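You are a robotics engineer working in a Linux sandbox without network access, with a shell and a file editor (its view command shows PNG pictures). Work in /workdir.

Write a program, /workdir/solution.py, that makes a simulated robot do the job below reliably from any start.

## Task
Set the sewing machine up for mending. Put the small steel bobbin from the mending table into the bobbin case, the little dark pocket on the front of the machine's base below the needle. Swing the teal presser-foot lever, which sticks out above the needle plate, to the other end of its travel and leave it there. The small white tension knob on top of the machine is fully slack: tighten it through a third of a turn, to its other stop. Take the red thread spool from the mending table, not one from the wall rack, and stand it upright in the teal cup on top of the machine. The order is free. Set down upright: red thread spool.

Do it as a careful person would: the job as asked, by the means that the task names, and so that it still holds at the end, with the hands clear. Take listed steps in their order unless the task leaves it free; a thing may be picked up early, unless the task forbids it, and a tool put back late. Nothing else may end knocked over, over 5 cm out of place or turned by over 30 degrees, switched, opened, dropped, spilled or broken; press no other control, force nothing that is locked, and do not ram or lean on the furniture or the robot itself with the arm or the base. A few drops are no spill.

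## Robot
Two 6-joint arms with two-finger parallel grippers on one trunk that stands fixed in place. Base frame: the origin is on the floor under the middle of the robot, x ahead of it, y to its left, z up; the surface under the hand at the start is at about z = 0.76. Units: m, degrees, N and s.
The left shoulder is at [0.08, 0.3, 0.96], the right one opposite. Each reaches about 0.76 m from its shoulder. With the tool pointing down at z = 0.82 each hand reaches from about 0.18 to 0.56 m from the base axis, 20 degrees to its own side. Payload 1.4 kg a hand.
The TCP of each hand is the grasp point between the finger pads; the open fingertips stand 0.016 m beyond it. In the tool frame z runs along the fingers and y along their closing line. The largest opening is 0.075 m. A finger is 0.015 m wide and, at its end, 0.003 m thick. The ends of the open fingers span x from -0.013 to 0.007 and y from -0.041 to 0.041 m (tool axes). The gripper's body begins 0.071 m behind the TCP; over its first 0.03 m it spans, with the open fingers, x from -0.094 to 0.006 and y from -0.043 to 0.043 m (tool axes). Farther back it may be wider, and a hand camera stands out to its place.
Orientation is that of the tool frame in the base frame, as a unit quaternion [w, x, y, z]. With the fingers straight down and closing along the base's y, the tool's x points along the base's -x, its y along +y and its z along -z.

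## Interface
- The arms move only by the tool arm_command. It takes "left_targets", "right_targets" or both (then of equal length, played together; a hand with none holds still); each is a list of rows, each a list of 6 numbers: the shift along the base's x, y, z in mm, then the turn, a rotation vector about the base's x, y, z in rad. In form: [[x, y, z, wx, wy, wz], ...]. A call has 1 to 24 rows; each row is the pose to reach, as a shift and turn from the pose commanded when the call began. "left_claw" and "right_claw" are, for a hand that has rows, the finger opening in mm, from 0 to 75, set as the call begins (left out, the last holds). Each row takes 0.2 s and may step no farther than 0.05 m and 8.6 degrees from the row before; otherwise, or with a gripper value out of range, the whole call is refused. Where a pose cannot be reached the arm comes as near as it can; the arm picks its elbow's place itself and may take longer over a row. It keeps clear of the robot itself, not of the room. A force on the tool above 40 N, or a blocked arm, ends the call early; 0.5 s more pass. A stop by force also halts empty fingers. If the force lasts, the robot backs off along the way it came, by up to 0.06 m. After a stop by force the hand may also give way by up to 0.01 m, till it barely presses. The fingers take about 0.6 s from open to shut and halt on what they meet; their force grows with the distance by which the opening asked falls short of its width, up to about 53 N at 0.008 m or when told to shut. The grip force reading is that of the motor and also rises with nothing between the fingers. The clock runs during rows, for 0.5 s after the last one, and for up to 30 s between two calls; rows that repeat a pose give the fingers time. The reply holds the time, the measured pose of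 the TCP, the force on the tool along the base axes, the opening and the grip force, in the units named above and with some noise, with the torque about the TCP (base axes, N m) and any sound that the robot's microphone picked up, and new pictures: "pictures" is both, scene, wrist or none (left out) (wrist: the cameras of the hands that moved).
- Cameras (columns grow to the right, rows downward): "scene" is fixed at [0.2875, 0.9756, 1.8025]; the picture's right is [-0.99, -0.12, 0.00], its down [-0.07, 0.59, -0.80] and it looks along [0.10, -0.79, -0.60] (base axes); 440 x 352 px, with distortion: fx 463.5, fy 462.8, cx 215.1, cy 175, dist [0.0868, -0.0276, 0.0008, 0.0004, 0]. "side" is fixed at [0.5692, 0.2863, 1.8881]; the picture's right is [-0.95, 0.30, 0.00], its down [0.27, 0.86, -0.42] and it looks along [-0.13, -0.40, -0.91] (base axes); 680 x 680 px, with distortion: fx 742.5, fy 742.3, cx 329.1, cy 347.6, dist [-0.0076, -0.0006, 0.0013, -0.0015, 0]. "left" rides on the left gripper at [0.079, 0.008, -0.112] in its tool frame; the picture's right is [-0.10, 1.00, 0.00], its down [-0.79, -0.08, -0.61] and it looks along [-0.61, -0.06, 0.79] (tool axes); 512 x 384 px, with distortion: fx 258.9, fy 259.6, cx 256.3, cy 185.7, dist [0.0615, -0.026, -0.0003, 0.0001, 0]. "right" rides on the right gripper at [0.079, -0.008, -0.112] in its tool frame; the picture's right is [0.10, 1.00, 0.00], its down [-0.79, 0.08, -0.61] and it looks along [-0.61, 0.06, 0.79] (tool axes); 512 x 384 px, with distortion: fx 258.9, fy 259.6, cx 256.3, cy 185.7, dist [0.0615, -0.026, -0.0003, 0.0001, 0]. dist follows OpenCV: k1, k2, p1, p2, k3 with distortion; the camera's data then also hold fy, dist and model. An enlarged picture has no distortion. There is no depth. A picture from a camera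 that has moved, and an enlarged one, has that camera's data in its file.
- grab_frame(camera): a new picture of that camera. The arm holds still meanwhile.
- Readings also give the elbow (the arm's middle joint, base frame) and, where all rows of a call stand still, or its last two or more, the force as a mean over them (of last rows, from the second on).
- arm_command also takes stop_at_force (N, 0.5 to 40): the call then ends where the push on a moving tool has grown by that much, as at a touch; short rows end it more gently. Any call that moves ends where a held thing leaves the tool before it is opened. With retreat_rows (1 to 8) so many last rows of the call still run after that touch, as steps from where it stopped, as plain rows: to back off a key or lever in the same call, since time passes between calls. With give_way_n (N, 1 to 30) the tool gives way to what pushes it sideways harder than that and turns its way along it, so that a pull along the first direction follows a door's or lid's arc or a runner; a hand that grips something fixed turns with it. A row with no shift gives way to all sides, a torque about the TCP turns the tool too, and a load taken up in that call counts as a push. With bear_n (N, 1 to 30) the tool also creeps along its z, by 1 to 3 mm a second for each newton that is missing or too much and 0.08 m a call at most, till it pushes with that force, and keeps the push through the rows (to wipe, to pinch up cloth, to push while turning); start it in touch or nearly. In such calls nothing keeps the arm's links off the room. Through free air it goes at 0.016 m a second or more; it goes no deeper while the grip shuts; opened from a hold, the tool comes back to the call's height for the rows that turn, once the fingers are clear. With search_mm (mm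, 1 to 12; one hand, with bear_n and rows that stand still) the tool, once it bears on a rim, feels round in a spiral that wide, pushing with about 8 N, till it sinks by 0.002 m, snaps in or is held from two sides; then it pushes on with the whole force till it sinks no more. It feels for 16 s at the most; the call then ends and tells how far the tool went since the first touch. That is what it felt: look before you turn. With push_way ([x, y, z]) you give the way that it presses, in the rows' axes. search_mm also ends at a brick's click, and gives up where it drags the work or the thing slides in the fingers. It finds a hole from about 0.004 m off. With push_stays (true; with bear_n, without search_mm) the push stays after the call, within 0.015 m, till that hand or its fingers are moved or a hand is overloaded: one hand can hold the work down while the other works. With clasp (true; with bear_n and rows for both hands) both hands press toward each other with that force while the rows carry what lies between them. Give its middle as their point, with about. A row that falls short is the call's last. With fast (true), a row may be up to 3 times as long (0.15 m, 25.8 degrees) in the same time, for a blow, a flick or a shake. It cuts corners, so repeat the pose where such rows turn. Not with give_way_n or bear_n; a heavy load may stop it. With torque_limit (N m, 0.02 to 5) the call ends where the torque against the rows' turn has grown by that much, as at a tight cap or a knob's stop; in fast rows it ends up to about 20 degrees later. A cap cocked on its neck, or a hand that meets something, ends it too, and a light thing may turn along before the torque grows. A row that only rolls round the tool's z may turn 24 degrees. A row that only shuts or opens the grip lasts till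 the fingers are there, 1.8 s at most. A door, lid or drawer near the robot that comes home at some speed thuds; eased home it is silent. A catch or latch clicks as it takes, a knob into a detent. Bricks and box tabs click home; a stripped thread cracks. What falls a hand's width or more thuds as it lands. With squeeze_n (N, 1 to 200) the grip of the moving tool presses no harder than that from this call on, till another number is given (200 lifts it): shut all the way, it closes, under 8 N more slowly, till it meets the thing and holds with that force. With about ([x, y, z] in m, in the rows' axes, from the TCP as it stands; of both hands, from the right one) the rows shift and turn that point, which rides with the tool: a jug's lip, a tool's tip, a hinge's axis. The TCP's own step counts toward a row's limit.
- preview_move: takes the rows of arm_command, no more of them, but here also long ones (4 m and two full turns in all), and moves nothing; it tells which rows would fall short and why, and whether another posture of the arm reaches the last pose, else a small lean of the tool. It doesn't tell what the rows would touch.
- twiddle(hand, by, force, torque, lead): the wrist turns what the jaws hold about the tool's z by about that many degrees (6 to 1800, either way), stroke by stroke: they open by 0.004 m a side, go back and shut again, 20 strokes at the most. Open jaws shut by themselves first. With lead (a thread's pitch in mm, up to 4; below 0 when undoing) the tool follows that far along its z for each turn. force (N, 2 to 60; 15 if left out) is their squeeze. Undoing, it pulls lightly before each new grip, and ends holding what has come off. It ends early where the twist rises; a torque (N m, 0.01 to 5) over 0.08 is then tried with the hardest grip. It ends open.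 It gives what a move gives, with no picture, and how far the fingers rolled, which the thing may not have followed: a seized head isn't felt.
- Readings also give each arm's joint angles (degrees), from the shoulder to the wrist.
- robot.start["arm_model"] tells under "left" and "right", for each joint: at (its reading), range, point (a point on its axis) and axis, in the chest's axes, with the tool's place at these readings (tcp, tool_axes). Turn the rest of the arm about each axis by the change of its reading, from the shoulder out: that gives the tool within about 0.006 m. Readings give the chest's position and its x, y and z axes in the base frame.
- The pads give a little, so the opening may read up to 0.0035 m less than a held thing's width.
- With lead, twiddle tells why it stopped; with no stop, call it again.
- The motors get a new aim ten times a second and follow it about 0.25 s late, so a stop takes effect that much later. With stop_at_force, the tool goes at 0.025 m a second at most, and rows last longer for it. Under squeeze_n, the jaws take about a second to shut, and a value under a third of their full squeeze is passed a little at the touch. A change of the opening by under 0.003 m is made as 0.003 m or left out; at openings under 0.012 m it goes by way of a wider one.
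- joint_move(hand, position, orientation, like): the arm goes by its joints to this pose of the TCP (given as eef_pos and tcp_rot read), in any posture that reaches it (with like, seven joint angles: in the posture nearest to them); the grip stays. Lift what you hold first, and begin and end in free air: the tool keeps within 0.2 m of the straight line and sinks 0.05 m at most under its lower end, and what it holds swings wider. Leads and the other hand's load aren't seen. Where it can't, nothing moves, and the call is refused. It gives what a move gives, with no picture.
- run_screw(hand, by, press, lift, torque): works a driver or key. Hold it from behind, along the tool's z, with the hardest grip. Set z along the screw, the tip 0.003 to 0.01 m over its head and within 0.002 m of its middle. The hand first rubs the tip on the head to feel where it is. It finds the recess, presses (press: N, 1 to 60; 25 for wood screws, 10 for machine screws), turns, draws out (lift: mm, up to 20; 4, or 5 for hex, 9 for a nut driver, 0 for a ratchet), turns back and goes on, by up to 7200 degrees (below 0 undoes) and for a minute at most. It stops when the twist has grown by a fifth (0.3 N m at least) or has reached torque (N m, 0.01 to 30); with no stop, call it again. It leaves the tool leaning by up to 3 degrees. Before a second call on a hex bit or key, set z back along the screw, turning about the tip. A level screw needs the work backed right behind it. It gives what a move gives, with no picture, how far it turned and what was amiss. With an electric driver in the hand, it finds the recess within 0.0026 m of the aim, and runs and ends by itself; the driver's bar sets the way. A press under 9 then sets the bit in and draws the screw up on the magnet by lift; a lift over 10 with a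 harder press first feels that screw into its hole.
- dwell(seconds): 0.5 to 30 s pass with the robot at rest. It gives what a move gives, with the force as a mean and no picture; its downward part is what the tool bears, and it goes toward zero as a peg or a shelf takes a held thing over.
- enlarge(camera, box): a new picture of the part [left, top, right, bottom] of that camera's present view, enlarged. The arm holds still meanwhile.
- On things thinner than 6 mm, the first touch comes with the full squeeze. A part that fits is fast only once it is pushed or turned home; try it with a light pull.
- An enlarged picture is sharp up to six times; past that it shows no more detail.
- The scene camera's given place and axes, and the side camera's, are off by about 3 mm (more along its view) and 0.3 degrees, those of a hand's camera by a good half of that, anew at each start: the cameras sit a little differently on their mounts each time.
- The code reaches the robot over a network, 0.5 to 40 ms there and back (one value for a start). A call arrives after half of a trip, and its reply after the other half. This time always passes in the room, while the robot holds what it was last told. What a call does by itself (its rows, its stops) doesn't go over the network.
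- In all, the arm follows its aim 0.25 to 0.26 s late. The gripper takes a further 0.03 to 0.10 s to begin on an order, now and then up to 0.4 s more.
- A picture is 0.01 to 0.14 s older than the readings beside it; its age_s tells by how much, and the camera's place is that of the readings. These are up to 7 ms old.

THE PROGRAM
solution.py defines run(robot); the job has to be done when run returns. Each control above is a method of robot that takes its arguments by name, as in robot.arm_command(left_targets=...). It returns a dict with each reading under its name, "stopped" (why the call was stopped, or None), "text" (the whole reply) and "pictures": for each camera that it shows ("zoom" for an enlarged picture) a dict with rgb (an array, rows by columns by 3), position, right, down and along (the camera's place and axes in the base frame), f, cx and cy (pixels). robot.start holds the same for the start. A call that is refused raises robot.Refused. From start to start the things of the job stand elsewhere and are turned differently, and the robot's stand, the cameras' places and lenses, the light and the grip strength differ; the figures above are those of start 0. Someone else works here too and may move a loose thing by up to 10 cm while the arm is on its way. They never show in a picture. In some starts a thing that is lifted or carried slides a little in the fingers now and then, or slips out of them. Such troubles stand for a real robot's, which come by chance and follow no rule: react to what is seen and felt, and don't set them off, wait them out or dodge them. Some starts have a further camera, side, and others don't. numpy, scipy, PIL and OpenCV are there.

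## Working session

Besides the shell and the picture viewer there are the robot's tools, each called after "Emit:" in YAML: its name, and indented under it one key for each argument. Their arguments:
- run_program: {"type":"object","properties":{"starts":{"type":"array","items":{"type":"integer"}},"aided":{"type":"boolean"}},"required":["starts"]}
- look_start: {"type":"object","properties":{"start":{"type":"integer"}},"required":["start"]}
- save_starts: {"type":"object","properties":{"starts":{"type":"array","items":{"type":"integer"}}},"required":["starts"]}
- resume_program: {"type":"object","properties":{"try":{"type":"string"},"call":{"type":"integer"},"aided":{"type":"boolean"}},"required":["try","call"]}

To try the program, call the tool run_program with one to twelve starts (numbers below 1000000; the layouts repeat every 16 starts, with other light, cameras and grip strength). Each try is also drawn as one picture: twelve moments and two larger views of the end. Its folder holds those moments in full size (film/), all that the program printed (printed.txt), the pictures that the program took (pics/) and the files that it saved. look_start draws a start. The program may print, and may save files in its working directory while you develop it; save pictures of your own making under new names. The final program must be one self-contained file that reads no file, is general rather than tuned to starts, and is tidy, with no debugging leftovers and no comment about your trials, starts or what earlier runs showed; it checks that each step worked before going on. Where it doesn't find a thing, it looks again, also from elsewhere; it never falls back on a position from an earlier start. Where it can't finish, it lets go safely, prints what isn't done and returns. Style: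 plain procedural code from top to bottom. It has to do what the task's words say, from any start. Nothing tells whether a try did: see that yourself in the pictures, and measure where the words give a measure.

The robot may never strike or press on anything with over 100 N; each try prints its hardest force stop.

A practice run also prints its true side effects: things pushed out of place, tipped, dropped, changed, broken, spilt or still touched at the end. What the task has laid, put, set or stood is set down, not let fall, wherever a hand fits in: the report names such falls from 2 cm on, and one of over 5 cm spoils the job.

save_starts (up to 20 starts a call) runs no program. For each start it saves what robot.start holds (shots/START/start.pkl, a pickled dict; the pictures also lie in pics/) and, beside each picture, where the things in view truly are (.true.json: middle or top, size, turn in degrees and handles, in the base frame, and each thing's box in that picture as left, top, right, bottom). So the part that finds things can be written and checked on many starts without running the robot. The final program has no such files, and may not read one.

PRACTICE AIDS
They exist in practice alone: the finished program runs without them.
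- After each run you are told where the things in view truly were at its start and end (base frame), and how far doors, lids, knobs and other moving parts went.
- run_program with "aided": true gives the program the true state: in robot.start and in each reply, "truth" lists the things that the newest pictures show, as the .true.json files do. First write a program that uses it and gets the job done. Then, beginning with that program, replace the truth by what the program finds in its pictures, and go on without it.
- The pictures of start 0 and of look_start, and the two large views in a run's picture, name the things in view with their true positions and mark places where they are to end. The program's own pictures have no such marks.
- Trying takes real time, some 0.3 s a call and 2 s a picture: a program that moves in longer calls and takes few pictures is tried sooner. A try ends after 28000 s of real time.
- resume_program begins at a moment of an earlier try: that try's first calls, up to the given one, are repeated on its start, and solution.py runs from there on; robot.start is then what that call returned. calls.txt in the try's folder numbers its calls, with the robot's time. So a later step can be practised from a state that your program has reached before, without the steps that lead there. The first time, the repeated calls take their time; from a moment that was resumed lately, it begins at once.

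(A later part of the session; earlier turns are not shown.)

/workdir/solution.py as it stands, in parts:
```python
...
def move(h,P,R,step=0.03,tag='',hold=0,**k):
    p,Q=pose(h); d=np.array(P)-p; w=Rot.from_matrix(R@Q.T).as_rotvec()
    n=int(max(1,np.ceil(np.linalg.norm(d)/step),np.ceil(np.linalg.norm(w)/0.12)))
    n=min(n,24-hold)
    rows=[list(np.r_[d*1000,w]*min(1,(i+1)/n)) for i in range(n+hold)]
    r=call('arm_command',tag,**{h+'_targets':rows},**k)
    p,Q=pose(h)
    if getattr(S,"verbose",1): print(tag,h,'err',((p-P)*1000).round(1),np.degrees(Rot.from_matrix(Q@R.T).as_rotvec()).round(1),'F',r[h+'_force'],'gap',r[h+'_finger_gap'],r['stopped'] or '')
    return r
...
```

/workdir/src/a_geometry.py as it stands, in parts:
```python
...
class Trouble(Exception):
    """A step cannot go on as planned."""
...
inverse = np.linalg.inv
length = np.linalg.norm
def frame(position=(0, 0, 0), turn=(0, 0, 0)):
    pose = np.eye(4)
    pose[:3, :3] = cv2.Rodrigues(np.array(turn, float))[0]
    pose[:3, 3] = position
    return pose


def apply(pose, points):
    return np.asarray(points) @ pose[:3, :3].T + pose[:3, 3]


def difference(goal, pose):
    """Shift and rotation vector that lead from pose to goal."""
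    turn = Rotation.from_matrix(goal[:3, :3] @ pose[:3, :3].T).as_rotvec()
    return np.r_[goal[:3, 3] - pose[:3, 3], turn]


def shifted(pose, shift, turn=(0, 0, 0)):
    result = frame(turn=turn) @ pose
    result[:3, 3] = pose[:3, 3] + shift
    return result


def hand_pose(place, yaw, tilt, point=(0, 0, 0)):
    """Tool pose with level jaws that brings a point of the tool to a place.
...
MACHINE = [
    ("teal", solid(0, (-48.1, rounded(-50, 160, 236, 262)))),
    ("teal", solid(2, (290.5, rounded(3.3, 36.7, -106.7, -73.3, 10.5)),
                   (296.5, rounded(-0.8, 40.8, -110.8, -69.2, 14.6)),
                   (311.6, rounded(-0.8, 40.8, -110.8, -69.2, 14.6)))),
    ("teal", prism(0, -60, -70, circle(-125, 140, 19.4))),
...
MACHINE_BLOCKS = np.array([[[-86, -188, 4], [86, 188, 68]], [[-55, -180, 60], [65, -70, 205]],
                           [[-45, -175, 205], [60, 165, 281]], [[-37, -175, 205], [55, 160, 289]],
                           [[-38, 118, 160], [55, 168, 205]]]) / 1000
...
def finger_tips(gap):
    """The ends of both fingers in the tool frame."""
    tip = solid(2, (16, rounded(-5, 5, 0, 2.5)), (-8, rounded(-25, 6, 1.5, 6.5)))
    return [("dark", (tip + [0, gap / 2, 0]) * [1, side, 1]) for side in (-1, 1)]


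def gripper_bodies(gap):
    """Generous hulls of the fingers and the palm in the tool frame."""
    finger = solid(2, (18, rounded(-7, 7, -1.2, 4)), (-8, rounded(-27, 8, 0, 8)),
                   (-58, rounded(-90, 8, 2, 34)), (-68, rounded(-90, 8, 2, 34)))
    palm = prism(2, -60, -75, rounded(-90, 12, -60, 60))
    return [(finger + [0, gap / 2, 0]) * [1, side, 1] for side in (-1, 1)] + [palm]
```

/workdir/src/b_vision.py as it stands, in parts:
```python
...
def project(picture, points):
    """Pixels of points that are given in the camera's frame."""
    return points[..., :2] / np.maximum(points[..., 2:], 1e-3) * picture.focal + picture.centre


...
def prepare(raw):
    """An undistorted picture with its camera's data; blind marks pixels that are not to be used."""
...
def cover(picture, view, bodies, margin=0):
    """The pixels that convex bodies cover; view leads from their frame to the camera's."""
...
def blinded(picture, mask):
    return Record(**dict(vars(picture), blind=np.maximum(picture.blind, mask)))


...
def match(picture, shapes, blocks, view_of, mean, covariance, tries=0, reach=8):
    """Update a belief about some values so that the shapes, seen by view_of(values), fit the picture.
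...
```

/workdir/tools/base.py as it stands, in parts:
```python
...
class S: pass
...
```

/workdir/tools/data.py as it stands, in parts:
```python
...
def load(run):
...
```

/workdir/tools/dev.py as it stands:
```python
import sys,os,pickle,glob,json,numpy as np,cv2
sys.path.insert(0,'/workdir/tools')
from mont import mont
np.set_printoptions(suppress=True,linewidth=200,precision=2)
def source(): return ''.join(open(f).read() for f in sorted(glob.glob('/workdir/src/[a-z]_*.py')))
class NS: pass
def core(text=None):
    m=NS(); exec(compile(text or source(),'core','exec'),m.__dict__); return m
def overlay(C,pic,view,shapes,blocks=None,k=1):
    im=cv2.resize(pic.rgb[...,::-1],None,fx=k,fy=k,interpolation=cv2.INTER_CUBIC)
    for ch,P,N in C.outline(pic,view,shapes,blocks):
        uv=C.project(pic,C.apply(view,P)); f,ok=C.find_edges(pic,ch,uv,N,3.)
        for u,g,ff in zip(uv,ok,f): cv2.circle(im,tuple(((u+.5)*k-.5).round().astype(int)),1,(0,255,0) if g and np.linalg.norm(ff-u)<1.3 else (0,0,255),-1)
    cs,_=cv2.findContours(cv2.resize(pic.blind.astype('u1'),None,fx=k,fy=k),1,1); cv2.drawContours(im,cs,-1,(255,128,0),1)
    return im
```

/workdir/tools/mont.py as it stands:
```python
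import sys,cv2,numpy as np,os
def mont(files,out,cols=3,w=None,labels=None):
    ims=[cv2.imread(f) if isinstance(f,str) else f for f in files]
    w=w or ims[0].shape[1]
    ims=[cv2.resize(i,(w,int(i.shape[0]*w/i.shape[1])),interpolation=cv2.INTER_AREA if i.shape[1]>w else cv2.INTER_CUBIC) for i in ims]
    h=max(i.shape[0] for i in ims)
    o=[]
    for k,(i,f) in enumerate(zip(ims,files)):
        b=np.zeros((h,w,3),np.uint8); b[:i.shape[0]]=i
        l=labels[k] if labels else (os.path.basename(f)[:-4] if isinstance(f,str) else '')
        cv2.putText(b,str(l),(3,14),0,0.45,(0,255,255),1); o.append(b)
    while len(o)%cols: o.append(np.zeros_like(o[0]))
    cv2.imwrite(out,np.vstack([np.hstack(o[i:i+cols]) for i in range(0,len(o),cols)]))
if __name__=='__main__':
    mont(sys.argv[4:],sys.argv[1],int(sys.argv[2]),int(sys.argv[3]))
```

```bash
cd /workdir && sed -i 's/tip = solid(2, (16, rounded(-5, 5, 0, 2.5)), (-8, rounded(-25, 6, 1.5, 6.5)))/tip = solid(2, (16, rounded(-5, 6, 0, 2.5)), (-8, rounded(-25, 6, 1.5, 6.5)))/' src/a_geometry.py && cat > src/c_arm.py <<'E'


# ---------------------------------------------------------------- where an arm truly is
# An arm's belief holds the errors of its readings: joint offsets, flex under the arm's weight,
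# the place of its base, its camera's mount, and a play in the joints that changes as it moves.

OFFSET, FLEX, BASE, MOUNT, PLAY = slice(0, 6), slice(6, 12), slice(12, 15), slice(15, 21), slice(21, 27)
PLAY_SPREAD = np.radians(0.2)
LINK_MASSES = np.array([1.4, 1.0, 0.45, 0.35, 0.6])
FRICTION_LAG = np.radians([0.25, 0.8, 0.55, 0.45, 0.45, 0.35])


def chain(arm, angles):
    """The tool's pose and the joints' points and axes, in the base frame."""
    pose, points, axes = np.eye(4), [], []
    for point, axis, turn in zip(arm.points, arm.axes, angles - arm.rest):
        points.append(apply(pose, point))
        axes.append(pose[:3, :3] @ axis)
        step = frame(turn=axis * turn)
        step[:3, 3] = point - step[:3, :3] @ point
        pose = pose @ step
    return pose @ arm.tool, np.array(points), np.array(axes)


def tool_jacobian(arm, angles):
    pose, points, axes = chain(arm, angles)
    return np.vstack([np.cross(axes, pose[:3, 3] - points).T, axes.T])


def base_pose(arm, angles, belief):
    """Where the tool truly is in the base frame when the joints read these angles."""
    tool, points, axes = chain(arm, angles)
    centres = np.array([(points[1] + points[2]) / 2, (points[2] + points[3]) / 2, points[4], points[5],
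                        apply(tool, (-0.04, 0, -0.085))])
    torques = np.cross(LINK_MASSES @ centres - 0 * points, 0 * points)
    for joint in range(1, 6):
        moment = LINK_MASSES[joint - 1:] @ (centres[joint - 1:] - points[joint])
        torques[joint] = 9.81 * np.array([-moment[1], moment[0], 0])
    errors = belief[OFFSET] + belief[PLAY] + belief[FLEX] * (torques * axes).sum(1)
    return frame(belief[BASE]) @ chain(arm, angles + errors)[0]


def tool_pose(arm, belief=None):
    """Where the tool truly is in the machine's frame."""
    return inverse(arm.machine) @ base_pose(arm, arm.angles, arm.belief if belief is None else belief)


def solve(arm, pose_of, goal, angles):
    """Joint angles near the given ones at which pose_of gives the goal, or None."""
    for _ in range(40):
        miss = difference(goal, pose_of(angles))
        if length(miss) < 2e-5:
            return angles
        step = np.linalg.lstsq(tool_jacobian(arm, angles), miss, rcond=1e-3)[0]
        angles = angles + step / max(1, np.abs(step).max() / 0.3)
    return None


def posture(arm, goal, angles=None):
    """The readings at which the tool is at a goal in the machine's frame; None if out of easy reach."""
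    angles = solve(arm, lambda q: base_pose(arm, q, arm.belief), arm.machine @ goal,
                   arm.angles if angles is None else angles)
    if angles is None or (angles < arm.limits[:, 0]).any() or (angles > arm.limits[:, 1]).any():
        return None
    return angles


def take_readings(arm, reply):
    w, x, y, z = reply[arm.side + "_tcp_rot"]
    arm.read_pose = frame(reply[arm.side + "_eef_pos"], Rotation.from_quat([x, y, z, w]).as_rotvec())
    arm.gap = reply[arm.side + "_finger_gap"]
    coarse = np.radians(reply[arm.side + "_joint angles"])[arm.joints]
    fine = solve(arm, lambda q: chain(arm, q)[0], arm.read_pose, coarse)
    angles = coarse if fine is None else fine
    kept = np.exp(-np.abs(angles - arm.angles).max() / np.radians(12)) * 0.97
    keep = np.ones(len(arm.belief))
    keep[PLAY] = kept
    arm.angles, arm.belief = angles, arm.belief * keep
    arm.covariance = arm.covariance * np.outer(keep, keep) + np.diag(1 - keep ** 2) * PLAY_SPREAD ** 2


def new_arm(robot, side, machine):
    start, model = robot.start, robot.start["arm_model"][side]
    chest = frame(start["chest position"], Rotation.from_matrix(np.transpose(start["chest axes"])).as_rotvec())
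    joints = np.flatnonzero(length(model["axis"], axis=1) > 0.5)
    axes = np.array(model["axis"])[joints] @ chest[:3, :3].T
    limits = np.radians(np.array(model["range"])[joints] + [4, -4])
    limits[2, 0] = np.radians(26)
    belief = np.zeros(27)
    belief[FLEX] = np.radians([0, 0.05, 0.15, 0.3, 0, 0])
    spread = np.r_[np.radians([3] * 6 + [0.01, 0.08, 0.12, 0.25, 0.3, 0.3]), [0.006] * 3,
                   0.0015, 0.0015, 0.0025, [0.003] * 3, [PLAY_SPREAD] * 6]
    arm = Record(robot=robot, side=side, machine=machine, joints=joints, limits=limits,
                 points=apply(chest, np.array(model["point"])[joints]), axes=axes / length(axes, axis=1)[:, None],
                 rest=np.radians(model["at"])[joints], angles=np.radians(model["at"])[joints],
                 tool=chest @ frame(model["tcp"], Rotation.from_matrix(np.transpose(model["tool_axes"])).as_rotvec()),
                 belief=belief, covariance=np.diag(spread ** 2), lag=np.array([-FRICTION_LAG, FRICTION_LAG]))
    take_readings(arm, start)
    arm.command = arm.read_pose
    arm.belief[OFFSET] = np.linalg.solve(tool_jacobian(arm, arm.angles),
                                         difference(arm.read_pose, base_pose(arm, arm.angles, arm.belief)))
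    return arm


def camera_view(arm, picture, belief):
    """The transform from the machine's frame to that of the hand's camera."""
    return inverse(tool_pose(arm, belief) @ camera_mount(arm, picture, belief))


def camera_mount(arm, picture, belief):
    return inverse(arm.read_pose) @ picture.pose @ frame(belief[MOUNT][:3], belief[MOUNT][3:])


def without_gripper(arm, picture, held=()):
    bodies = gripper_bodies(arm.gap) + list(held)
    return blinded(picture, cover(picture, inverse(camera_mount(arm, picture, arm.belief)), bodies, 1))


def find_fingers(arm, picture):
    """Learn from the open fingers' outline how the camera sits on the hand."""
    fit = match(picture, finger_tips(arm.gap), None, lambda belief: inverse(camera_mount(arm, picture, belief)),
                arm.belief, arm.covariance)
    if fit.hits >= 14 and fit.surprise < 5:
        arm.belief, arm.covariance = fit.values, fit.covariance


def find_machine(arm, picture, held=(), tries=0):
    """Learn from the machine's outline where the hand is; tells whether it was seen clearly."""
    fit = match(without_gripper(arm, picture, held), MACHINE, MACHINE_BLOCKS,
                lambda belief: camera_view(arm, picture, belief), arm.belief, arm.covariance, tries)
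    clear = fit.hits >= (60 if tries else 15) and fit.share > (0.4 if tries else 0.3) and fit.surprise < 6
    if clear:
        arm.belief, arm.covariance = fit.values, fit.covariance
    return clear
E
cat > tools/t8.py <<'E'
from dev import *; from data import load
import time
C=core()
_m=C.match
def m2(*a,**k):
    r=_m(*a,**k); C.last=r; return r
C.match=m2
for run in ['006_start21','006_start1000','006_start4','006_start12']:
    V,T,L=load(run); O=V[0]['O']
    robot=C.Record(start=L[0]['reply'])
    for h in('right','left'):
        arm=C.new_arm(robot,h,C.frame(O+[.003,-.002,.002])); arm0=arm.angles.copy(); p0=arm.read_pose
        C.find_fingers(arm,C.prepare(robot.start['pictures'][h])); first=True; out=[]
        for v in V:
            if v['cam']!=h or v['tag']=='start': continue
            t0=time.time()
            C.take_readings(arm,v['state']); p=C.prepare(v); before=C.tool_pose(arm)
            ok=C.find_machine(arm,p,tries=20000 if first else 0); first=first and not ok
            d=C.difference(C.tool_pose(arm),before)
            out.append('%s%s %s h%d s%.2f su%.1f d%.1f'%(v['tag'],'z'*v['zoom'],'' if ok else 'FAIL',C.last.hits,C.last.share,C.last.surprise,C.length(d[:3])*1000))
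        print(run,h,' | '.join(out)); e=C.difference(C.base_pose(arm,arm0,arm.belief),p0)
        print('   off',np.degrees(arm.belief[:6]),'flex',np.degrees(arm.belief[6:12]),'base',arm.belief[12:15]*1000,'mount',arm.belief[15:18]*1000,'start err',e[:3]*1000,np.degrees(e[3:]))
E
python3 tools/t8.py
```

```text
006_start21 right r0  h121 s0.76 su2.5 d25.8 | r1  h164 s0.86 su4.1 d6.1 | r1zz  h241 s0.95 su0.9 d0.5 | r2  h101 s0.81 su2.7 d5.8 | r2zz  h81 s0.69 su0.8 d0.1 | r3  h51 s0.68 su1.9 d4.4 | r3zz  h24 s0.32 su0.6 d0.3 | r4  h117 s0.93 su1.8 d2.9 | r4zz  h175 s0.91 su0.7 d0.1 | r5  h96 s1.00 su0.6 d0.7 | r5zz  h77 s1.00 su0.2 d0.1 | r6  h154 s0.84 su1.0 d1.5 | r7  h145 s0.76 su1.9 d4.9 | r7zz  h182 s0.80 su1.5 d0.7 | r8  h62 s0.65 su1.2 d0.9
   off [ 0.18 -1.03  0.11  5.85 -1.    2.86] flex [ 0.    0.03  0.2   0.42 -0.02 -0.  ] base [31.67 -8.2  -3.39] mount [0.36 2.18 3.8 ] start err [ 2.31 -1.34  2.51] [ 0.84  6.31 -2.48]
006_start21 left l0  h151 s0.83 su1.0 d6.0 | l1  h96 s0.72 su0.8 d1.3 | l1zz  h139 s0.78 su1.3 d0.6 | l2  h126 s0.79 su0.8 d0.8 | l2zz  h118 s0.72 su1.0 d0.7 | l4  h160 s0.94 su0.9 d1.7 | l4zz  h226 s0.95 su2.1 d0.9 | l5  h90 s0.92 su1.6 d2.0 | l5zz  h141 s0.92 su1.0 d0.4 | l6  h44 s0.90 su0.8 d0.4 | l6zz  h46 s0.88 su0.7 d0.3
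   off [-0.21 -2.58  1.51 -2.14 -1.18  0.82] flex [0.   0.09 0.11 0.35 0.02 0.  ] base [ 3.45 -3.75  1.01] mount [0.2  0.73 3.01] start err [ 3.34 -6.77  1.19] [-1.14 -2.14  0.96]
006_start1000 right r0  h164 s0.80 su1.3 d13.9 | r1  h159 s0.88 su3.0 d5.2 | r1zz  h235 s0.93 su0.9 d0.4 | r2  h106 s0.89 su2.1 d3.9 | r2zz  h84 s0.75 su0.7 d0.2 | r3  h50 s0.71 su1.5 d2.9 | r3zz  h25 s0.35 su0.7 d0.3 | r4  h95 s0.87 su1.8 d2.0 | r4zz  h147 s0.99 su1.5 d0.5 | r5  h77 s1.00 su1.2 d1.2 | r5zz  h80 s1.00 su0.2 d0.1 | r6  h160 s0.88 su0.7 d0.9 | r7  h135 s0.69 su2.4 d5.5 | r7zz  h185 s0.79 su1.3 d1.0 | r8  h87 s0.68 su2.3 d0.8
   off [-0.03 -1.45  0.19  2.51 -0.53  3.46] flex [ 0.    0.05  0.19  0.49 -0.03  0.  ] base [17.24 -3.35 -2.73] mount [0.13 1.19 1.08] start err [ 2.67 -0.29  1.59] [ 0.58  2.51 -3.95]
006_start1000 left l0  h123 s0.78 su1.1 d9.1 | l1  h74 s0.57 su0.9 d2.6 | l1zz  h121 s0.73 su1.2 d0.8 | l2  h126 s0.76 su2.6 d6.0 | l2zz  h106 s0.68 su1.2 d0.5 | l4  h189 s0.92 su1.0 d1.9 | l4zz  h248 s0.93 su1.0 d0.2 | l5  h111 s0.97 su1.5 d1.7 | l5zz  h166 s0.98 su1.4 d0.7 | l6  h102 s0.98 su1.3 d1.5 | l6zz  h113 s0.95 su0.9 d0.3
   off [ 0.95 -1.12 -0.14  1.8   2.91 -0.42] flex [0.   0.04 0.16 0.43 0.   0.  ] base [11.03 -4.54 -2.64] mount [-0.37 -0.23 -0.69] start err [0.54 0.24 1.03] [ 2.95  1.65 -1.5 ]
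006_start4 right r0  h187 s0.80 su1.0 d7.1 | r1  h112 s0.82 su1.6 d1.7 | r1zz  h154 s0.87 su0.8 d0.3 | r2  h99 s0.90 su1.2 d1.1 | r2zz  h86 s0.78 su1.2 d0.6 | r3  h25 s0.74 su1.2 d2.3 | r3zz  h29 s0.49 su0.7 d0.5 | r4  h47 s0.84 su1.5 d2.8 | r4zz  h67 s1.00 su0.9 d0.4 | r5  h17 s1.00 su0.5 d1.4 | r5zz FAIL h0 s0.00 su0.0 d0.0 | r6  h120 s0.77 su0.5 d0.4 | r7  h123 s0.66 su1.8 d4.8 | r7zz  h161 s0.70 su1.2 d0.5 | r8  h124 s0.70 su0.9 d0.8
   off [ 0.06 -1.58 -0.09 -1.94 -0.12 -2.2 ] flex [-0.    0.06  0.13  0.35 -0.    0.  ] base [-2.37 -0.79 -0.94] mount [-1.19  1.14  0.91] start err [ 4.24 -1.51  1.56] [ 0.15 -2.42  2.29]
006_start4 left l0  h163 s0.83 su2.2 d12.6 | l1  h103 s0.75 su1.2 d4.2 | l1zz  h146 s0.78 su1.2 d0.6 | l2  h136 s0.82 su0.7 d1.6 | l2zz  h122 s0.70 su1.1 d0.4 | l4  h142 s0.97 su1.5 d2.3 | l4zz  h216 s0.94 su1.9 d1.1 | l5  h85 s0.93 su1.8 d1.6 | l5zz  h121 s0.90 su1.0 d0.3 | l6  h20 s0.80 su0.9 d2.5 | l6zz  h21 s0.64 su0.8 d0.6
   off [-0.67 -2.69  1.46 -4.03 -1.89  3.93] flex [-0.    0.07  0.13  0.34  0.01 -0.  ] base [-6.57 -2.76  0.4 ] mount [ 0.32  0.5  -0.83] start err [ 0.83 -7.8   1.57] [-2.   -3.76  4.45]
006_start12 right r0  h185 s0.79 su0.7 d9.6 | r1  h153 s0.90 su2.6 d4.0 | r1zz  h217 s0.95 su1.2 d0.7 | r2  h101 s0.89 su1.5 d2.4 | r2zz  h83 s0.71 su0.7 d0.1 | r3  h45 s0.66 su1.2 d2.6 | r3zz  h25 s0.37 su0.6 d0.4 | r4  h80 s0.80 su1.7 d2.6 | r4zz  h131 s1.00 su1.1 d0.4 | r5  h40 s1.00 su0.9 d2.7 | r5zz  h28 s1.00 su0.2 d0.1 | r6  h158 s0.86 su1.1 d1.0 | r7  h162 s0.78 su1.6 d2.5 | r7zz  h157 s0.67 su0.8 d0.4 | r8  h94 s0.68 su2.8 d1.8
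   off [-0.08 -1.93  0.59  0.66 -0.73 -0.63] flex [ 0.    0.06  0.18  0.4  -0.03  0.  ] base [11.77 -2.35 -3.5 ] mount [-0.3   0.46  1.14] start err [ 3.49 -2.92  0.29] [ 0.81  0.52 -0.03]
006_start12 left l0  h186 s0.87 su1.8 d12.2 | l1  h115 s0.75 su1.4 d3.4 | l1zz  h144 s0.77 su1.5 d0.9 | l2  h132 s0.79 su1.6 d4.0 | l2zz  h125 s0.73 su0.9 d0.4 | l4  h153 s0.93 su1.6 d2.4 | l4zz  h216 s0.97 su2.2 d0.8 | l5  h76 s0.95 su1.4 d1.2 | l5zz  h114 s0.97 su1.4 d0.6 | l6  h28 s0.76 su0.7 d2.3 | l6zz  h20 s0.65 su0.2 d0.2
   off [ 0.29 -3.21  1.45 -4.29  0.54 -0.54] flex [ 0.    0.1   0.13  0.33  0.01 -0.  ] base [-7.42 -4.2   1.11] mount [-1.35  0.12 -0.32] start err [ 1.9  -4.04  3.95] [ 0.53 -4.49 -0.89]
```

```bash
cd /workdir && cat > tools/t9.py <<'E'
from dev import *; from data import load
from scipy.optimize import least_squares
C=core(); R=np.radians
# camera poses with their information, from the filter run with loose priors
D=[]
for run in ['006_start21','006_start1000','006_start4','006_start12']:
    V,T,L=load(run); O=V[0]['O']; robot=C.Record(start=L[0]['reply'])
    for h in('right','left'):
        arm=C.new_arm(robot,h,C.frame(O)); q0=arm.angles.copy(); arm.covariance[12:15,12:15]=np.eye(3)*.02**2
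        C.find_fingers(arm,C.prepare(robot.start['pictures'][h])); first=True; G={}; mount=arm.belief[15:21].copy()
        for v in V:
            if v['cam']!=h or v['tag']=='start': continue
            C.take_readings(arm,v['state']); p=C.prepare(v)
            ok=C.find_machine(arm,p,tries=20000 if first else 0); first=False
            if not ok: continue
            b=arm.belief.copy(); b[15:21]=mount; cm=C.camera_mount(arm,p,b); T0=C.inverse(C.camera_view(arm,p,arm.belief))@C.inverse(cm)
            P0=np.diag([.01]*3+[.03]*3)**2
            r=C.match(C.without_gripper(arm,p),C.MACHINE,C.MACHINE_BLOCKS,lambda x:C.inverse(C.shifted(T0,x[:3],x[3:])@cm),np.zeros(6),P0,reach=4)
            H=C.inverse(r.covariance)-C.inverse(P0)*.999; w,U=np.linalg.eigh(H)
            G.setdefault(v['tag'].rstrip('z'),[]).append((arm.angles.copy(),C.frame(O)@C.shifted(T0,r.values[:3],r.values[3:]),(U*np.sqrt(np.maximum(w,0))).T))
        del arm.robot; D.append((run,h,vars(arm),q0,G))
pickle.dump(D,open('tmp/cams.pkl','wb'))
E
python3 tools/t9.py; cat > tools/t10.py <<'E'
from dev import *
from scipy.optimize import least_squares
C=core(); R=np.radians
D=pickle.load(open('tmp/cams.pkl','rb'))
def fit(name,sb,st,sr,show=False):
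    tot=0
    for run,h,a,q0,G in D:
        arm=C.Record(**a); n=len(G)
        sig=np.r_[R([3]*6+[.01,.08,.12,.25,.3,.3]),[sb]*3,[st]*3,[sr]*3,[R(.2)]*6*n]; mean=np.zeros(len(sig)); mean[6:12]=R([0,.05,.15,.3,0,0])
        def pose(t,q,e):
            b=np.zeros(27); b[:15]=t[:15]; b[21:]=e; return C.base_pose(arm,q,b)@C.frame(t[15:18],t[18:21])
        def f(u):
            t=mean+u*sig
            return np.concatenate([u]+[S@C.difference(pose(t,q,t[21+6*i:27+6*i]),T) for i,g in enumerate(G.values()) for q,T,S in g])
        r=least_squares(f,np.zeros(len(sig)),max_nfev=8); t=mean+r.x*sig
        ev=2*r.cost+np.linalg.slogdet(r.jac.T@r.jac)[1]; tot+=ev
        e=C.difference(pose(t,q0,0),C.chain(arm,q0)[0])
        if show: print('  ',run,h,'%.0f'%ev,'off',np.degrees(t[:6]),'flex',np.degrees(t[7:10]),'base',t[12:15]*1000,'tool',t[15:18]*1000,np.degrees(t[18:21]),'e0',e[:3]*1000,'play',np.degrees(t[21:].reshape(-1,6).std(0)))
    print(name,tot)
fit('offsets',.001,.001,.001); fit('base',.02,.001,.001,1); fit('tool',.001,.02,.001,1); fit('toolrot',.001,.002,.05,1); fit('all',.02,.02,.03)
E
time python3 tools/t10.py
```

```text
offsets 2803.741499904088
   006_start21 right 367 off [ 0.24 -1.63  0.64  6.03 -1.    2.97] flex [0.06 0.18 0.4 ] base [31.38 -5.05 -5.03] tool [-0.35  0.05 -0.  ] [-0.    0.01  0.  ] e0 [-0.22  1.49  2.07] play [0.12 0.04 0.05 0.09 0.11 0.05]
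   006_start21 left 258 off [-0.11 -2.91  1.79 -1.87 -1.1   0.98] flex [0.09 0.09 0.42] base [ 2.07 -2.36 -0.62] tool [-0.31  0.05  1.43] [ 0.    0.01 -0.  ] e0 [ 0.35 -5.84 -1.2 ] play [0.08 0.05 0.14 0.2  0.12 0.07]
   006_start1000 right 348 off [ 0.04 -2.15  0.66  2.74 -0.57  3.56] flex [0.08 0.17 0.52] base [16.62 -0.62 -4.57] tool [-0.65  0.09  0.93] [-0.01  0.    0.  ] e0 [-0.66  3.94 -0.2 ] play [0.2  0.04 0.09 0.16 0.15 0.13]
   006_start1000 left 254 off [ 1.09 -2.24  0.77  2.12  3.02 -0.29] flex [0.08 0.12 0.46] base [11.77 -4.34 -4.78] tool [-0.54 -0.07  0.96] [0.   0.01 0.  ] e0 [-2.26  0.27 -1.2 ] play [0.15 0.09 0.07 0.17 0.13 0.06]
   006_start4 right 304 off [ 0.03 -1.64  0.   -2.01 -0.2  -2.23] flex [0.06 0.13 0.44] base [-5.47  1.67 -2.63] tool [-0.09 -0.48  0.34] [-0.01 -0.    0.  ] e0 [ 1.16  0.28 -0.02] play [0.12 0.1  0.11 0.13 0.14 0.04]
   006_start4 left 244 off [-0.72 -2.06  0.95 -3.99 -1.92  3.94] flex [0.06 0.12 0.4 ] base [-12.28   0.14  -0.79] tool [-0.29 -0.    0.92] [ 0.    0.01 -0.  ] e0 [-1.5  -4.2  -0.92] play [0.18 0.04 0.1  0.16 0.1  0.07]
   006_start12 right 389 off [ 0.03 -2.29  0.75  0.96 -0.78 -0.58] flex [0.07 0.15 0.42] base [10.28 -0.51 -6.9 ] tool [-0.07 -0.26  0.59] [-0.01 -0.01  0.  ] e0 [ 0.39  1.14 -2.36] play [0.2  0.06 0.06 0.13 0.13 0.16]
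   006_start12 left 293 off [ 0.24 -2.62  1.07 -4.46  0.61 -0.59] flex [0.09 0.12 0.34] base [-13.69  -2.42  -0.26] tool [-0.17 -0.01  0.74] [-0.  0.  0.] e0 [-1.35 -1.71  0.82] play [0.2  0.05 0.06 0.13 0.09 0.06]
base 2458.1201109231715
   006_start21 right 495 off [ 0.1   0.39 -1.55  4.19 -1.16  2.86] flex [0.03 0.42 0.82] base [ 3.64 -0.96 -1.31] tool [-12.14 -12.96  12.51] [-0.01 -0.    0.  ] e0 [ -7.1   -7.94 -16.05] play [0.35 0.22 0.25 0.3  0.19 0.14]
   006_start21 left 248 off [ 0.07 -3.42  1.88 -1.74 -0.97  1.08] flex [0.12 0.12 0.38] base [-0.49  0.17  0.23] tool [-1.81 -0.51  6.27] [ 0.  0. -0.] e0 [-2.01 -4.37 -4.42] play [0.09 0.06 0.13 0.18 0.12 0.08]
   006_start1000 right 377 off [-0.03 -1.05 -0.84  2.02 -0.64  3.52] flex [0.07 0.34 0.66] base [ 2.09 -0.44 -0.73] tool [-4.85 -4.85  9.43] [-0.01 -0.01  0.  ] e0 [-5.82 -1.04 -8.47] play [0.21 0.11 0.2  0.26 0.18 0.16]
   006_start1000 left 248 off [ 1.18 -1.45 -0.53  1.81  3.08 -0.22] flex [0.09 0.26 0.46] base [ 0.1   0.31 -0.89] tool [-3.83  0.93 10.12] [0. 0. 0.] e0 [-6.49  6.02 -7.59] play [0.12 0.1  0.14 0.16 0.11 0.07]
   006_start4 right 313 off [ 0.2  -2.37  0.72 -2.17 -0.07 -2.14] flex [0.07 0.14 0.54] base [-0.97  0.39 -0.64] tool [1.57 1.11 0.71] [-0. -0. -0.] e0 [1.26 1.18 2.38] play [0.13 0.12 0.12 0.14 0.12 0.04]
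   006_start4 left 254 off [-0.57 -4.67  3.57 -4.13 -1.82  4.05] flex [0.09 0.11 0.43] base [-0.92  0.19 -0.05] tool [ 1.56 -5.17  2.57] [ 0.  0. -0.] e0 [ -2.13 -10.24   1.57] play [0.17 0.1  0.16 0.16 0.13 0.1 ]
   006_start12 right 403 off [ 0.11 -1.1  -0.37  0.1  -0.7  -0.53] flex [0.04 0.27 0.64] base [ 1.02 -0.29 -0.97] tool [-0.5  -4.82  6.1 ] [-0.01 -0.01 -0.  ] e0 [-2.99 -2.81 -5.8 ] play [0.19 0.1  0.12 0.21 0.13 0.19]
   006_start12 left 303 off [ 0.2  -4.67  2.94 -4.08  0.58 -0.59] flex [0.1  0.09 0.36] base [-0.72  0.16 -0.  ] tool [ 2.23 -7.12 -0.46] [-0. -0.  0.] e0 [ 0.38 -5.99  6.69] play [0.23 0.09 0.15 0.14 0.11 0.06]
tool 2641.2009784579336
   006_start21 right 509 off [ 0.22  2.11 -2.26  3.64  3.76  1.38] flex [-0.04  0.34  0.54] base [ 4.45 -0.8  -1.28] tool [-2.39 -0.11  6.78] [-4.67  1.64  1.43] e0 [ -7.96  -9.92 -12.21] play [0.33 0.21 0.27 0.27 0.19 0.15]
   006_start21 left 247 off [ 0.2  -2.97  1.71 -2.65 -0.35  1.03] flex [0.11 0.12 0.35] base [-0.32 -0.04 -0.22] tool [ 1.08 -0.58  3.48] [ 0.41  0.79 -0.03] e0 [-0.35 -3.37 -3.8 ] play [0.09 0.06 0.12 0.19 0.11 0.06]
   006_start1000 right 378 off [ 0.05  0.12 -1.21  2.16  2.18  3.37] flex [0.02 0.27 0.56] base [ 2.43  0.08 -0.85] tool [-2.03  1.8   5.58] [-2.78  0.38  0.23] e0 [-5.77 -1.9  -6.42] play [0.19 0.1  0.2  0.25 0.17 0.15]
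   006_start1000 left 255 off [ 1.13 -0.66 -0.86  0.59  3.64 -0.17] flex [0.07 0.25 0.42] base [ 0.62  0.23 -1.43] tool [ 0.52 -0.06  5.51] [0.47 0.98 0.25] e0 [-3.81  6.45 -5.93] play [0.14 0.12 0.14 0.18 0.12 0.08]
   006_start4 right 307 off [ 0.19 -2.28  0.69 -1.82 -0.01 -0.91] flex [0.07 0.13 0.54] base [-0.95  0.47 -0.68] tool [0.08 0.25 0.61] [-0.07 -0.38 -1.22] e0 [1.42 1.2  2.49] play [0.13 0.12 0.12 0.13 0.12 0.04]
   006_start4 left 253 off [-0.17 -4.33  3.27 -4.35 -1.69  3.71] flex [0.09 0.12 0.43] base [-1.11 -0.17 -0.38] tool [ 1.23 -1.8   1.26] [-0.2   0.11 -0.55] e0 [-0.49 -8.8   1.46] play [0.16 0.11 0.14 0.17 0.14 0.15]
   006_start12 right 395 off [ 0.07 -0.51 -0.47  0.81  1.65  0.65] flex [0.02 0.22 0.45] base [ 1.35  0.25 -0.7 ] tool [-0.74  1.06  4.06] [-2.47 -0.13 -1.07] e0 [-4.29 -2.75 -4.15] play [0.17 0.1  0.13 0.19 0.12 0.18]
   006_start12 left 298 off [ 0.21 -4.66  2.86 -3.57 -1.52 -0.  ] flex [0.1  0.1  0.36] base [-0.79  0.1  -0.04] tool [ 0.3  -0.37 -0.01] [-2.12 -0.43  0.59] e0 [ 0.37 -5.91  6.79] play [0.23 0.08 0.14 0.13 0.12 0.07]
toolrot 2642.280277863956
all 2492.5094034615245
real	1m15.122s
user	1m41.477s
sys	0m0.068s
```

```bash
cd /workdir && python3 - <<'E'
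s=open('src/c_arm.py').read()
s=s.replace("PLAY_SPREAD = np.radians(0.2)","PLAY_SPREAD = np.radians([0.2, 0.1, 0.15, 0.2, 0.2, 0.15])")
s=s.replace("""    torques = np.cross(LINK_MASSES @ centres - 0 * points, 0 * points)
    for joint in range(1, 6):
        moment = LINK_MASSES[joint - 1:] @ (centres[joint - 1:] - points[joint])
        torques[joint] = 9.81 * np.array([-moment[1], moment[0], 0])
    errors = belief[OFFSET] + belief[PLAY] + belief[FLEX] * (torques * axes).sum(1)
""","""    carried = np.triu(np.ones((6, 5)), -1) * LINK_MASSES
    levers = carried @ centres - carried.sum(1)[:, None] * points
    torques = 9.81 * (levers[:, 0] * axes[:, 1] - levers[:, 1] * axes[:, 0])
    errors = belief[OFFSET] + belief[PLAY] + belief[FLEX] * torques
""")
s=s.replace("""    kept = np.exp(-np.abs(angles - arm.angles).max() / np.radians(12)) * 0.97
    keep = np.ones(len(arm.belief))
    keep[PLAY] = kept
    arm.angles, arm.belief = angles, arm.belief * keep
    arm.covariance = arm.covariance * np.outer(keep, keep) + np.diag(1 - keep ** 2) * PLAY_SPREAD ** 2
""","""    keep = np.ones(len(arm.belief))
    keep[PLAY] = 0.97 * np.exp(-np.abs(angles - arm.angles).max() / np.radians(12))
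    arm.angles, arm.belief, arm.covariance = angles, arm.belief * keep, arm.covariance * np.outer(keep, keep)
    arm.covariance[PLAY, PLAY] += np.diag((1 - keep[PLAY] ** 2) * PLAY_SPREAD ** 2)
""")
s=s.replace("""    belief[FLEX] = np.radians([0, 0.05, 0.15, 0.3, 0, 0])
    spread = np.r_[np.radians([3] * 6 + [0.01, 0.08, 0.12, 0.25, 0.3, 0.3]), [0.006] * 3,
                   0.0015, 0.0015, 0.0025, [0.003] * 3, [PLAY_SPREAD] * 6]
""","""    belief[OFFSET], belief[FLEX] = np.radians([[0, -2, 0.8, 0, 0, 0], [0, 0.07, 0.14, 0.42, 0, 0]])
    spread = np.r_[np.radians([1.2, 1.2, 1.2, 4, 2.5, 3, 0.01, 0.04, 0.06, 0.15, 0.3, 0.3]), [0.006] * 3,
                   0.0015, 0.0015, 0.0025, [0.003] * 3, PLAY_SPREAD]
""")
s=s.replace("""    arm.belief[OFFSET] = np.linalg.solve(tool_jacobian(arm, arm.angles),
                                         difference(arm.read_pose, base_pose(arm, arm.angles, arm.belief)))
""","""    # In the arm's first pose the place of the TCP is read about right, whatever the offsets are.
    arm.belief[BASE] = difference(arm.read_pose, base_pose(arm, arm.angles, arm.belief))[:3]
    coupling = np.eye(27)
    coupling[BASE, OFFSET] = -tool_jacobian(arm, arm.angles)[:3]
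    arm.covariance = coupling @ arm.covariance @ coupling.T
""")
open('src/c_arm.py','w').write(s)
E
python3 tools/t8.py | cut -c1-420
```

```text
006_start21 right r0  h121 s0.76 su1.8 d20.5 | r1  h165 s0.86 su0.9 d1.3 | r1zz  h240 s0.94 su0.8 d0.3 | r2  h102 s0.82 su1.0 d1.0 | r2zz  h81 s0.69 su0.8 d0.2 | r3  h51 s0.68 su0.9 d0.7 | r3zz  h25 s0.34 su0.4 d0.2 | r4  h118 s0.94 su1.8 d2.8 | r4zz  h176 s0.92 su0.7 d0.2 | r5  h95 s1.00 su0.3 d0.4 | r5zz  h77 s1.00 su0.3 d0.1 | r6  h154 s0.83 su1.0 d1.4 | r7  h145 s0.75 su1.3 d2.2 | r7zz  h181 s0.79 su1.7 d0.7 | r8
   off [ 0.29 -1.87  0.9   6.11 -1.    2.97] flex [-0.    0.07  0.14  0.44 -0.02 -0.  ] base [35.16 -7.18 -3.82] mount [0.45 2.25 3.48] start err [ 2.39 -0.01  3.81] [ 0.79  6.55 -2.57]
006_start21 left l0  h151 s0.83 su1.4 d9.6 | l1  h96 s0.72 su0.7 d0.9 | l1zz  h139 s0.78 su1.4 d0.6 | l2  h126 s0.79 su0.9 d0.7 | l2zz  h118 s0.72 su1.1 d0.6 | l4  h159 s0.94 su1.1 d1.7 | l4zz  h226 s0.95 su2.1 d0.9 | l5  h91 s0.93 su1.9 d2.2 | l5zz  h142 s0.93 su1.0 d0.4 | l6  h44 s0.90 su0.7 d0.5 | l6zz  h46 s0.88 su0.8 d0.3
   off [-0.23 -2.41  1.35 -2.27 -1.17  0.81] flex [-0.    0.08  0.11  0.42  0.03  0.  ] base [ 2.6  -3.41  1.13] mount [0.22 0.66 3.16] start err [ 3.57 -6.33  1.2 ] [-1.13 -2.26  0.97]
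006_start1000 right r0  h164 s0.80 su1.4 d8.5 | r1  h160 s0.88 su2.4 d3.6 | r1zz  h235 s0.93 su0.8 d0.3 | r2  h105 s0.88 su2.0 d2.3 | r2zz  h84 s0.75 su0.9 d0.4 | r3  h46 s0.66 su1.5 d1.4 | r3zz  h25 s0.35 su0.6 d0.3 | r4  h98 s0.89 su1.7 d2.0 | r4zz  h148 s1.00 su1.4 d0.5 | r5  h76 s1.00 su1.0 d1.3 | r5zz  h81 s1.00 su0.3 d0.1 | r6  h160 s0.88 su0.8 d0.8 | r7  h138 s0.70 su2.2 d4.6 | r7zz  h186 s0.79 su1.2 d0.8 | r8
   off [ 0.04 -2.07  0.73  2.79 -0.5   3.54] flex [-0.    0.08  0.14  0.5  -0.04  0.  ] base [19.59 -2.59 -3.41] mount [0.19 1.23 0.94] start err [2.85 0.39 2.19] [ 0.56  2.67 -3.97]
006_start1000 left l0  h123 s0.78 su1.0 d6.0 | l1  h73 s0.56 su0.3 d0.6 | l1zz  h121 s0.73 su1.6 d1.0 | l2  h122 s0.73 su2.0 d3.4 | l2zz  h106 s0.68 su1.3 d0.5 | l4  h189 s0.92 su1.1 d1.8 | l4zz  h246 s0.92 su1.1 d0.3 | l5  h113 s0.98 su1.4 d1.4 | l5zz  h167 s0.98 su1.5 d0.8 | l6  h102 s0.98 su1.0 d0.9 | l6zz  h115 s0.97 su0.8 d0.2
   off [ 0.94 -2.24  0.84  1.93  2.85 -0.4 ] flex [-0.    0.08  0.13  0.46  0.    0.  ] base [15.1  -6.73 -2.8 ] mount [-0.37 -0.18 -0.95] start err [ 0.14 -2.07  1.44] [ 2.88  1.75 -1.42]
006_start4 right r0  h186 s0.79 su1.2 d10.5 | r1  h112 s0.82 su1.6 d2.1 | r1zz  h154 s0.87 su0.7 d0.2 | r2  h99 s0.90 su1.3 d0.5 | r2zz  h86 s0.78 su1.2 d0.6 | r3  h22 s0.65 su1.0 d2.0 | r3zz  h28 s0.47 su1.3 d0.9 | r4  h46 s0.82 su1.6 d2.6 | r4zz  h68 s1.00 su1.0 d0.5 | r5  h17 s1.00 su0.5 d1.1 | r5zz FAIL h0 s0.00 su0.0 d0.0 | r6  h120 s0.77 su0.5 d0.5 | r7  h124 s0.67 su1.4 d3.2 | r7zz  h163 s0.71 su1.2 d0.4 | r8 
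   off [ 0.07 -1.91  0.31 -2.07 -0.09 -2.19] flex [-0.    0.08  0.11  0.42 -0.    0.  ] base [-1.47 -0.4  -0.62] mount [-1.22  1.09  1.03] start err [ 4.1  -1.31  1.82] [ 0.11 -2.41  2.26]
006_start4 left l0  h162 s0.83 su2.1 d17.2 | l1  h102 s0.74 su0.7 d1.7 | l1zz  h146 s0.77 su1.1 d0.5 | l2  h134 s0.81 su1.1 d2.2 | l2zz  h123 s0.71 su1.1 d0.4 | l4  h142 s0.97 su1.6 d2.3 | l4zz  h218 s0.95 su2.0 d1.1 | l5  h85 s0.93 su1.9 d1.9 | l5zz  h121 s0.90 su1.1 d0.3 | l6  h20 s0.80 su0.8 d2.0 | l6zz  h21 s0.64 su0.7 d0.4
   off [-0.81 -2.1   0.91 -4.21 -1.98  3.85] flex [-0.    0.07  0.13  0.43  0.01 -0.  ] base [-9.53 -1.97  0.97] mount [ 0.33  0.49 -0.65] start err [ 1.3  -6.59  1.16] [-2.1  -3.99  4.48]
006_start12 right r0  h185 s0.79 su0.4 d4.9 | r1  h153 s0.90 su2.2 d3.0 | r1zz  h217 s0.95 su1.1 d0.5 | r2  h101 s0.89 su1.7 d2.2 | r2zz  h83 s0.72 su0.8 d0.2 | r3  h44 s0.65 su1.3 d1.5 | r3zz  h25 s0.36 su0.7 d0.4 | r4  h85 s0.85 su1.8 d2.6 | r4zz  h131 s1.00 su1.1 d0.4 | r5  h39 s1.00 su1.2 d2.9 | r5zz  h28 s1.00 su0.3 d0.1 | r6  h157 s0.85 su1.3 d0.9 | r7  h158 s0.76 su1.6 d1.8 | r7zz  h159 s0.68 su1.0 d0.5 | r8  
   off [-0.05 -2.43  1.04  0.85 -0.72 -0.59] flex [-0.    0.07  0.14  0.46 -0.04  0.  ] base [13.65 -1.42 -4.39] mount [-0.3   0.47  1.  ] start err [ 3.68 -2.26  0.52] [ 0.81  0.61 -0.04]
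006_start12 left l0  h187 s0.88 su1.3 d16.2 | l1  h116 s0.75 su1.0 d1.2 | l1zz  h142 s0.76 su2.0 d0.8 | l2  h131 s0.78 su1.6 d3.1 | l2zz  h123 s0.72 su1.0 d0.4 | l4  h154 s0.94 su1.4 d2.4 | l4zz  h217 s0.97 su2.1 d0.8 | l5  h75 s0.94 su1.3 d1.9 | l5zz  h114 s0.97 su1.4 d0.6 | l6  h27 s0.73 su0.3 d0.7 | l6zz  h19 s0.61 su0.2 d0.1
   off [ 0.11 -2.15  0.79 -4.78  0.43 -0.66] flex [-0.    0.08  0.12  0.43  0.01 -0.  ] base [-12.08  -3.79   2.21] mount [-1.32  0.04 -0.08] start err [ 2.15 -3.07  2.44] [ 0.42 -4.8  -0.83]
```

```bash
cd /workdir && cat > src/d_motion.py <<'E'


# ---------------------------------------------------------------- moving and looking

def play(arm, commands, **options):
    """Send tool poses to the arm as rows."""
    for first in range(0, len(commands), 24):
        part = commands[first:first + 24]
        rows = [(difference(pose, arm.command) * np.repeat([1000, 1], 3)).tolist() for pose in part]
        reply = arm.robot.arm_command(**{arm.side + "_targets": rows}, **options)
        take_readings(arm, reply)
        arm.command = arm.read_pose if reply["stopped"] else part[-1]
        if reply["stopped"]:
            raise Trouble(f"the {arm.side} arm was stopped: {reply['stopped']}")


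def follow(arm, postures, free=True):
    """Lead the joints through postures, each commanded ahead by what its friction holds it back."""
    path = np.array([arm.angles] + postures)
    way, commands = np.zeros(6), []
    for row in range(1, len(path)):
        for joint, ahead in enumerate((path[row:] - path[row - 1]).T):
            moving = ahead[np.abs(ahead) > np.radians(0.08)]
            way[joint] = np.sign(moving[0]) if len(moving) else way[joint]
        lead = (arm.lag[0] * (1 - way) + arm.lag[1] * (1 + way)) / 2
        commands.append(chain(arm, path[row] + lead)[0])
    play(arm, commands + commands[-1:])
    behind = path[-1] - arm.angles
    if free:
        for joint in np.flatnonzero(way):
            arm.lag[int(way[joint] > 0), joint] += 0.5 * np.clip(behind[joint], -0.01, 0.01)
    return behind


def way_points(start, goal, step):
    """Poses along the straight line from start to goal, about a step apart."""
    change = difference(goal, start)
    count = int(max(length(change[:3]), 0.25 * length(change[3:])) / step) + 1
    return [shifted(start, change[:3] * part, change[3:] * part) for part in np.arange(1, count + 1) / count]


def plan(arm, goals, step=0.025):
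    """The postures along straight lines through the goals, or None if one is out of reach."""
    postures = [arm.angles]
    for start, goal in zip([tool_pose(arm)] + goals, goals):
        for pose in way_points(start, goal, step):
            postures.append(posture(arm, pose, postures[-1]))
            if postures[-1] is None:
                return None
    return postures[1:]


def move(arm, *goals, step=0.025, free=True):
    postures = plan(arm, list(goals), step)
    if postures is None:
        raise Trouble(f"the {arm.side} arm does not reach")
    return follow(arm, postures, free)


def settle(arm, goal, point=(0, 0, 0), tolerance=0.001):
    """Bring a point of the tool to where the goal has it, mostly by the light joints of the wrist."""
    for _ in range(6):
        pose = tool_pose(arm)
        miss = np.r_[apply(goal, point) - apply(pose, point), difference(goal, pose)[3:]]
        if length(miss[:3]) < tolerance:
            break
        jacobian = np.kron(np.eye(2), arm.machine[:3, :3].T) @ tool_jacobian(arm, arm.angles)
        jacobian[:3] += np.cross(jacobian[3:].T, pose[:3, :3] @ point).T
        weights = np.repeat([1, 0.03], 3)
        effort = np.diag([0.04, 0.08, 0.06, 0.01, 0.01, 0.02])
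        change = np.linalg.lstsq(np.vstack([jacobian * weights[:, None], effort]),
                                 np.r_[miss * weights, np.zeros(6)], rcond=None)[0]
        follow(arm, [arm.angles + change * part for part in (0.5, 1)])
    return length(apply(goal, point) - apply(tool_pose(arm), point))


def set_grip(arm, opening, squeeze=200):
    """Open or shut the fingers (metres) while the arm holds still; gives the gap they come to."""
    play(arm, [arm.command] * 7, squeeze_n=squeeze, **{arm.side + "_claw": 1000 * opening})
    return arm.gap


def snapshot(robot, camera):
    return prepare(robot.grab_frame(camera=camera)["pictures"][camera])


def close_up(robot, camera, picture, point, radius):
    """An enlargement round a point that is given in the frame of the picture's camera."""
    size = np.array(picture.blind.shape[::-1])
    half = size / size[1] * np.clip(radius * picture.focal[0] / max(point[2], 0.02), size[1] / 10, size[1] / 2.2)
    middle = np.clip(project(picture, point), half, size - half)
    box = np.r_[middle - half, middle + half].round().astype(int).tolist()
    return prepare(robot.enlarge(camera=camera, box=box)["pictures"]["zoom"])


def look(arm, held=(), tries=0):
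    """Take a picture with the hand's camera and learn from the machine in it where the hand is."""
    picture = snapshot(arm.robot, arm.side)
    picture.placed = find_machine(arm, picture, held, tries)
    return picture


def look_closer(arm, picture, place, radius, held=()):
    point = apply(camera_view(arm, picture, arm.belief), place)
    closer = close_up(arm.robot, arm.side, picture, point, radius)
    closer.placed = find_machine(arm, closer, held)
    return closer
E
cat > tools/build.py <<'E'
import sys; sys.path.insert(0,'/workdir/tools')
from dev import source
s=source()
args=sys.argv[1:]
if args and args[0]!='final':
    for a in args:
        if a!='log': s+='\n\n'+open(a).read()
    s+='\n\n'+open('/workdir/tools/logwrap.py').read()
open('/workdir/solution.py','w').write(s); compile(s,'solution.py','exec'); print(len(s.splitlines()),'lines')
E
cat > tools/logwrap.py <<'E'
import pickle, traceback
np.set_printoptions(suppress=True, linewidth=200, precision=1)
_LOG = []
class _Robot:
    def __init__(self, robot):
        self.robot, self.start, self.Refused = robot, robot.start, robot.Refused
        _LOG.append(dict(name='start', args={}, reply=robot.start))
    def __getattr__(self, name):
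        def call(**k):
            r = getattr(self.robot, name)(**k)
            kept = dict(r)
            if kept.get('pictures'):
                kept['pictures'] = {n: dict(p, rgb=None, png=cv2.imencode('.png', p['rgb'])[1]) for n, p in r['pictures'].items()}
            _LOG.append(dict(name=name, args=k, reply=kept))
            return r
        return call
_run = run
def run(robot):
    try:
        _run(_Robot(robot))
    except Exception:
        traceback.print_exc(file=__import__('sys').stdout)
    finally:
        pickle.dump(_LOG, open('log.pkl', 'wb'))
E
mkdir -p exp && cat > exp/e1.py <<'E'
def run(robot):
    T={t['name']:t for t in robot.start['truth']}
    machine=frame(np.array(T['sewing machine tension dial']['pivot'])-KNOB)
    arm=new_arm(robot,'right',machine)
    find_fingers(arm,prepare(robot.start['pictures']['right']))
    move(arm,shifted(tool_pose(arm),[-0.03,0,0.08]),hand_pose((-0.25,-0.06,0.25),15,42))
    print(look(arm,tries=20000).placed)
    move(arm,hand_pose((-0.15,-0.09,0.34),10,65)); print(look(arm).placed)
    global follow
    f0=follow
    def follow(arm,postures,free=True):
        a=arm.angles; b=f0(arm,postures,free)
        print('     dq',np.degrees(postures[-1]-a).round(2).tolist(),'behind',np.degrees(b).round(2).tolist(),'mm',(1000*(tool_jacobian(arm,arm.angles)@b)[:3]).round(1))
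        return b
    rng=np.random.default_rng(0)
    for centre,yaw,tilt in (((0.02,-0.09,0.375),10,68),((-0.22,-0.1,0.10),15,55)):
        if tilt==55: move(arm,hand_pose((-0.2,-0.09,0.375),10,60))
        for k in range(7):
            g=hand_pose(np.array(centre)+rng.normal(0,0.003 if k<4 else 0.008,3),yaw,tilt)
            print('goal',k); move(arm,g,step=0.025 if k==0 else 0.005); print('   left %.1f'%(1000*settle(arm,g)))
        print('lag',np.degrees(arm.lag).round(2).tolist())
E
python3 tools/build.py exp/e1.py
```

```text
616 lines
```

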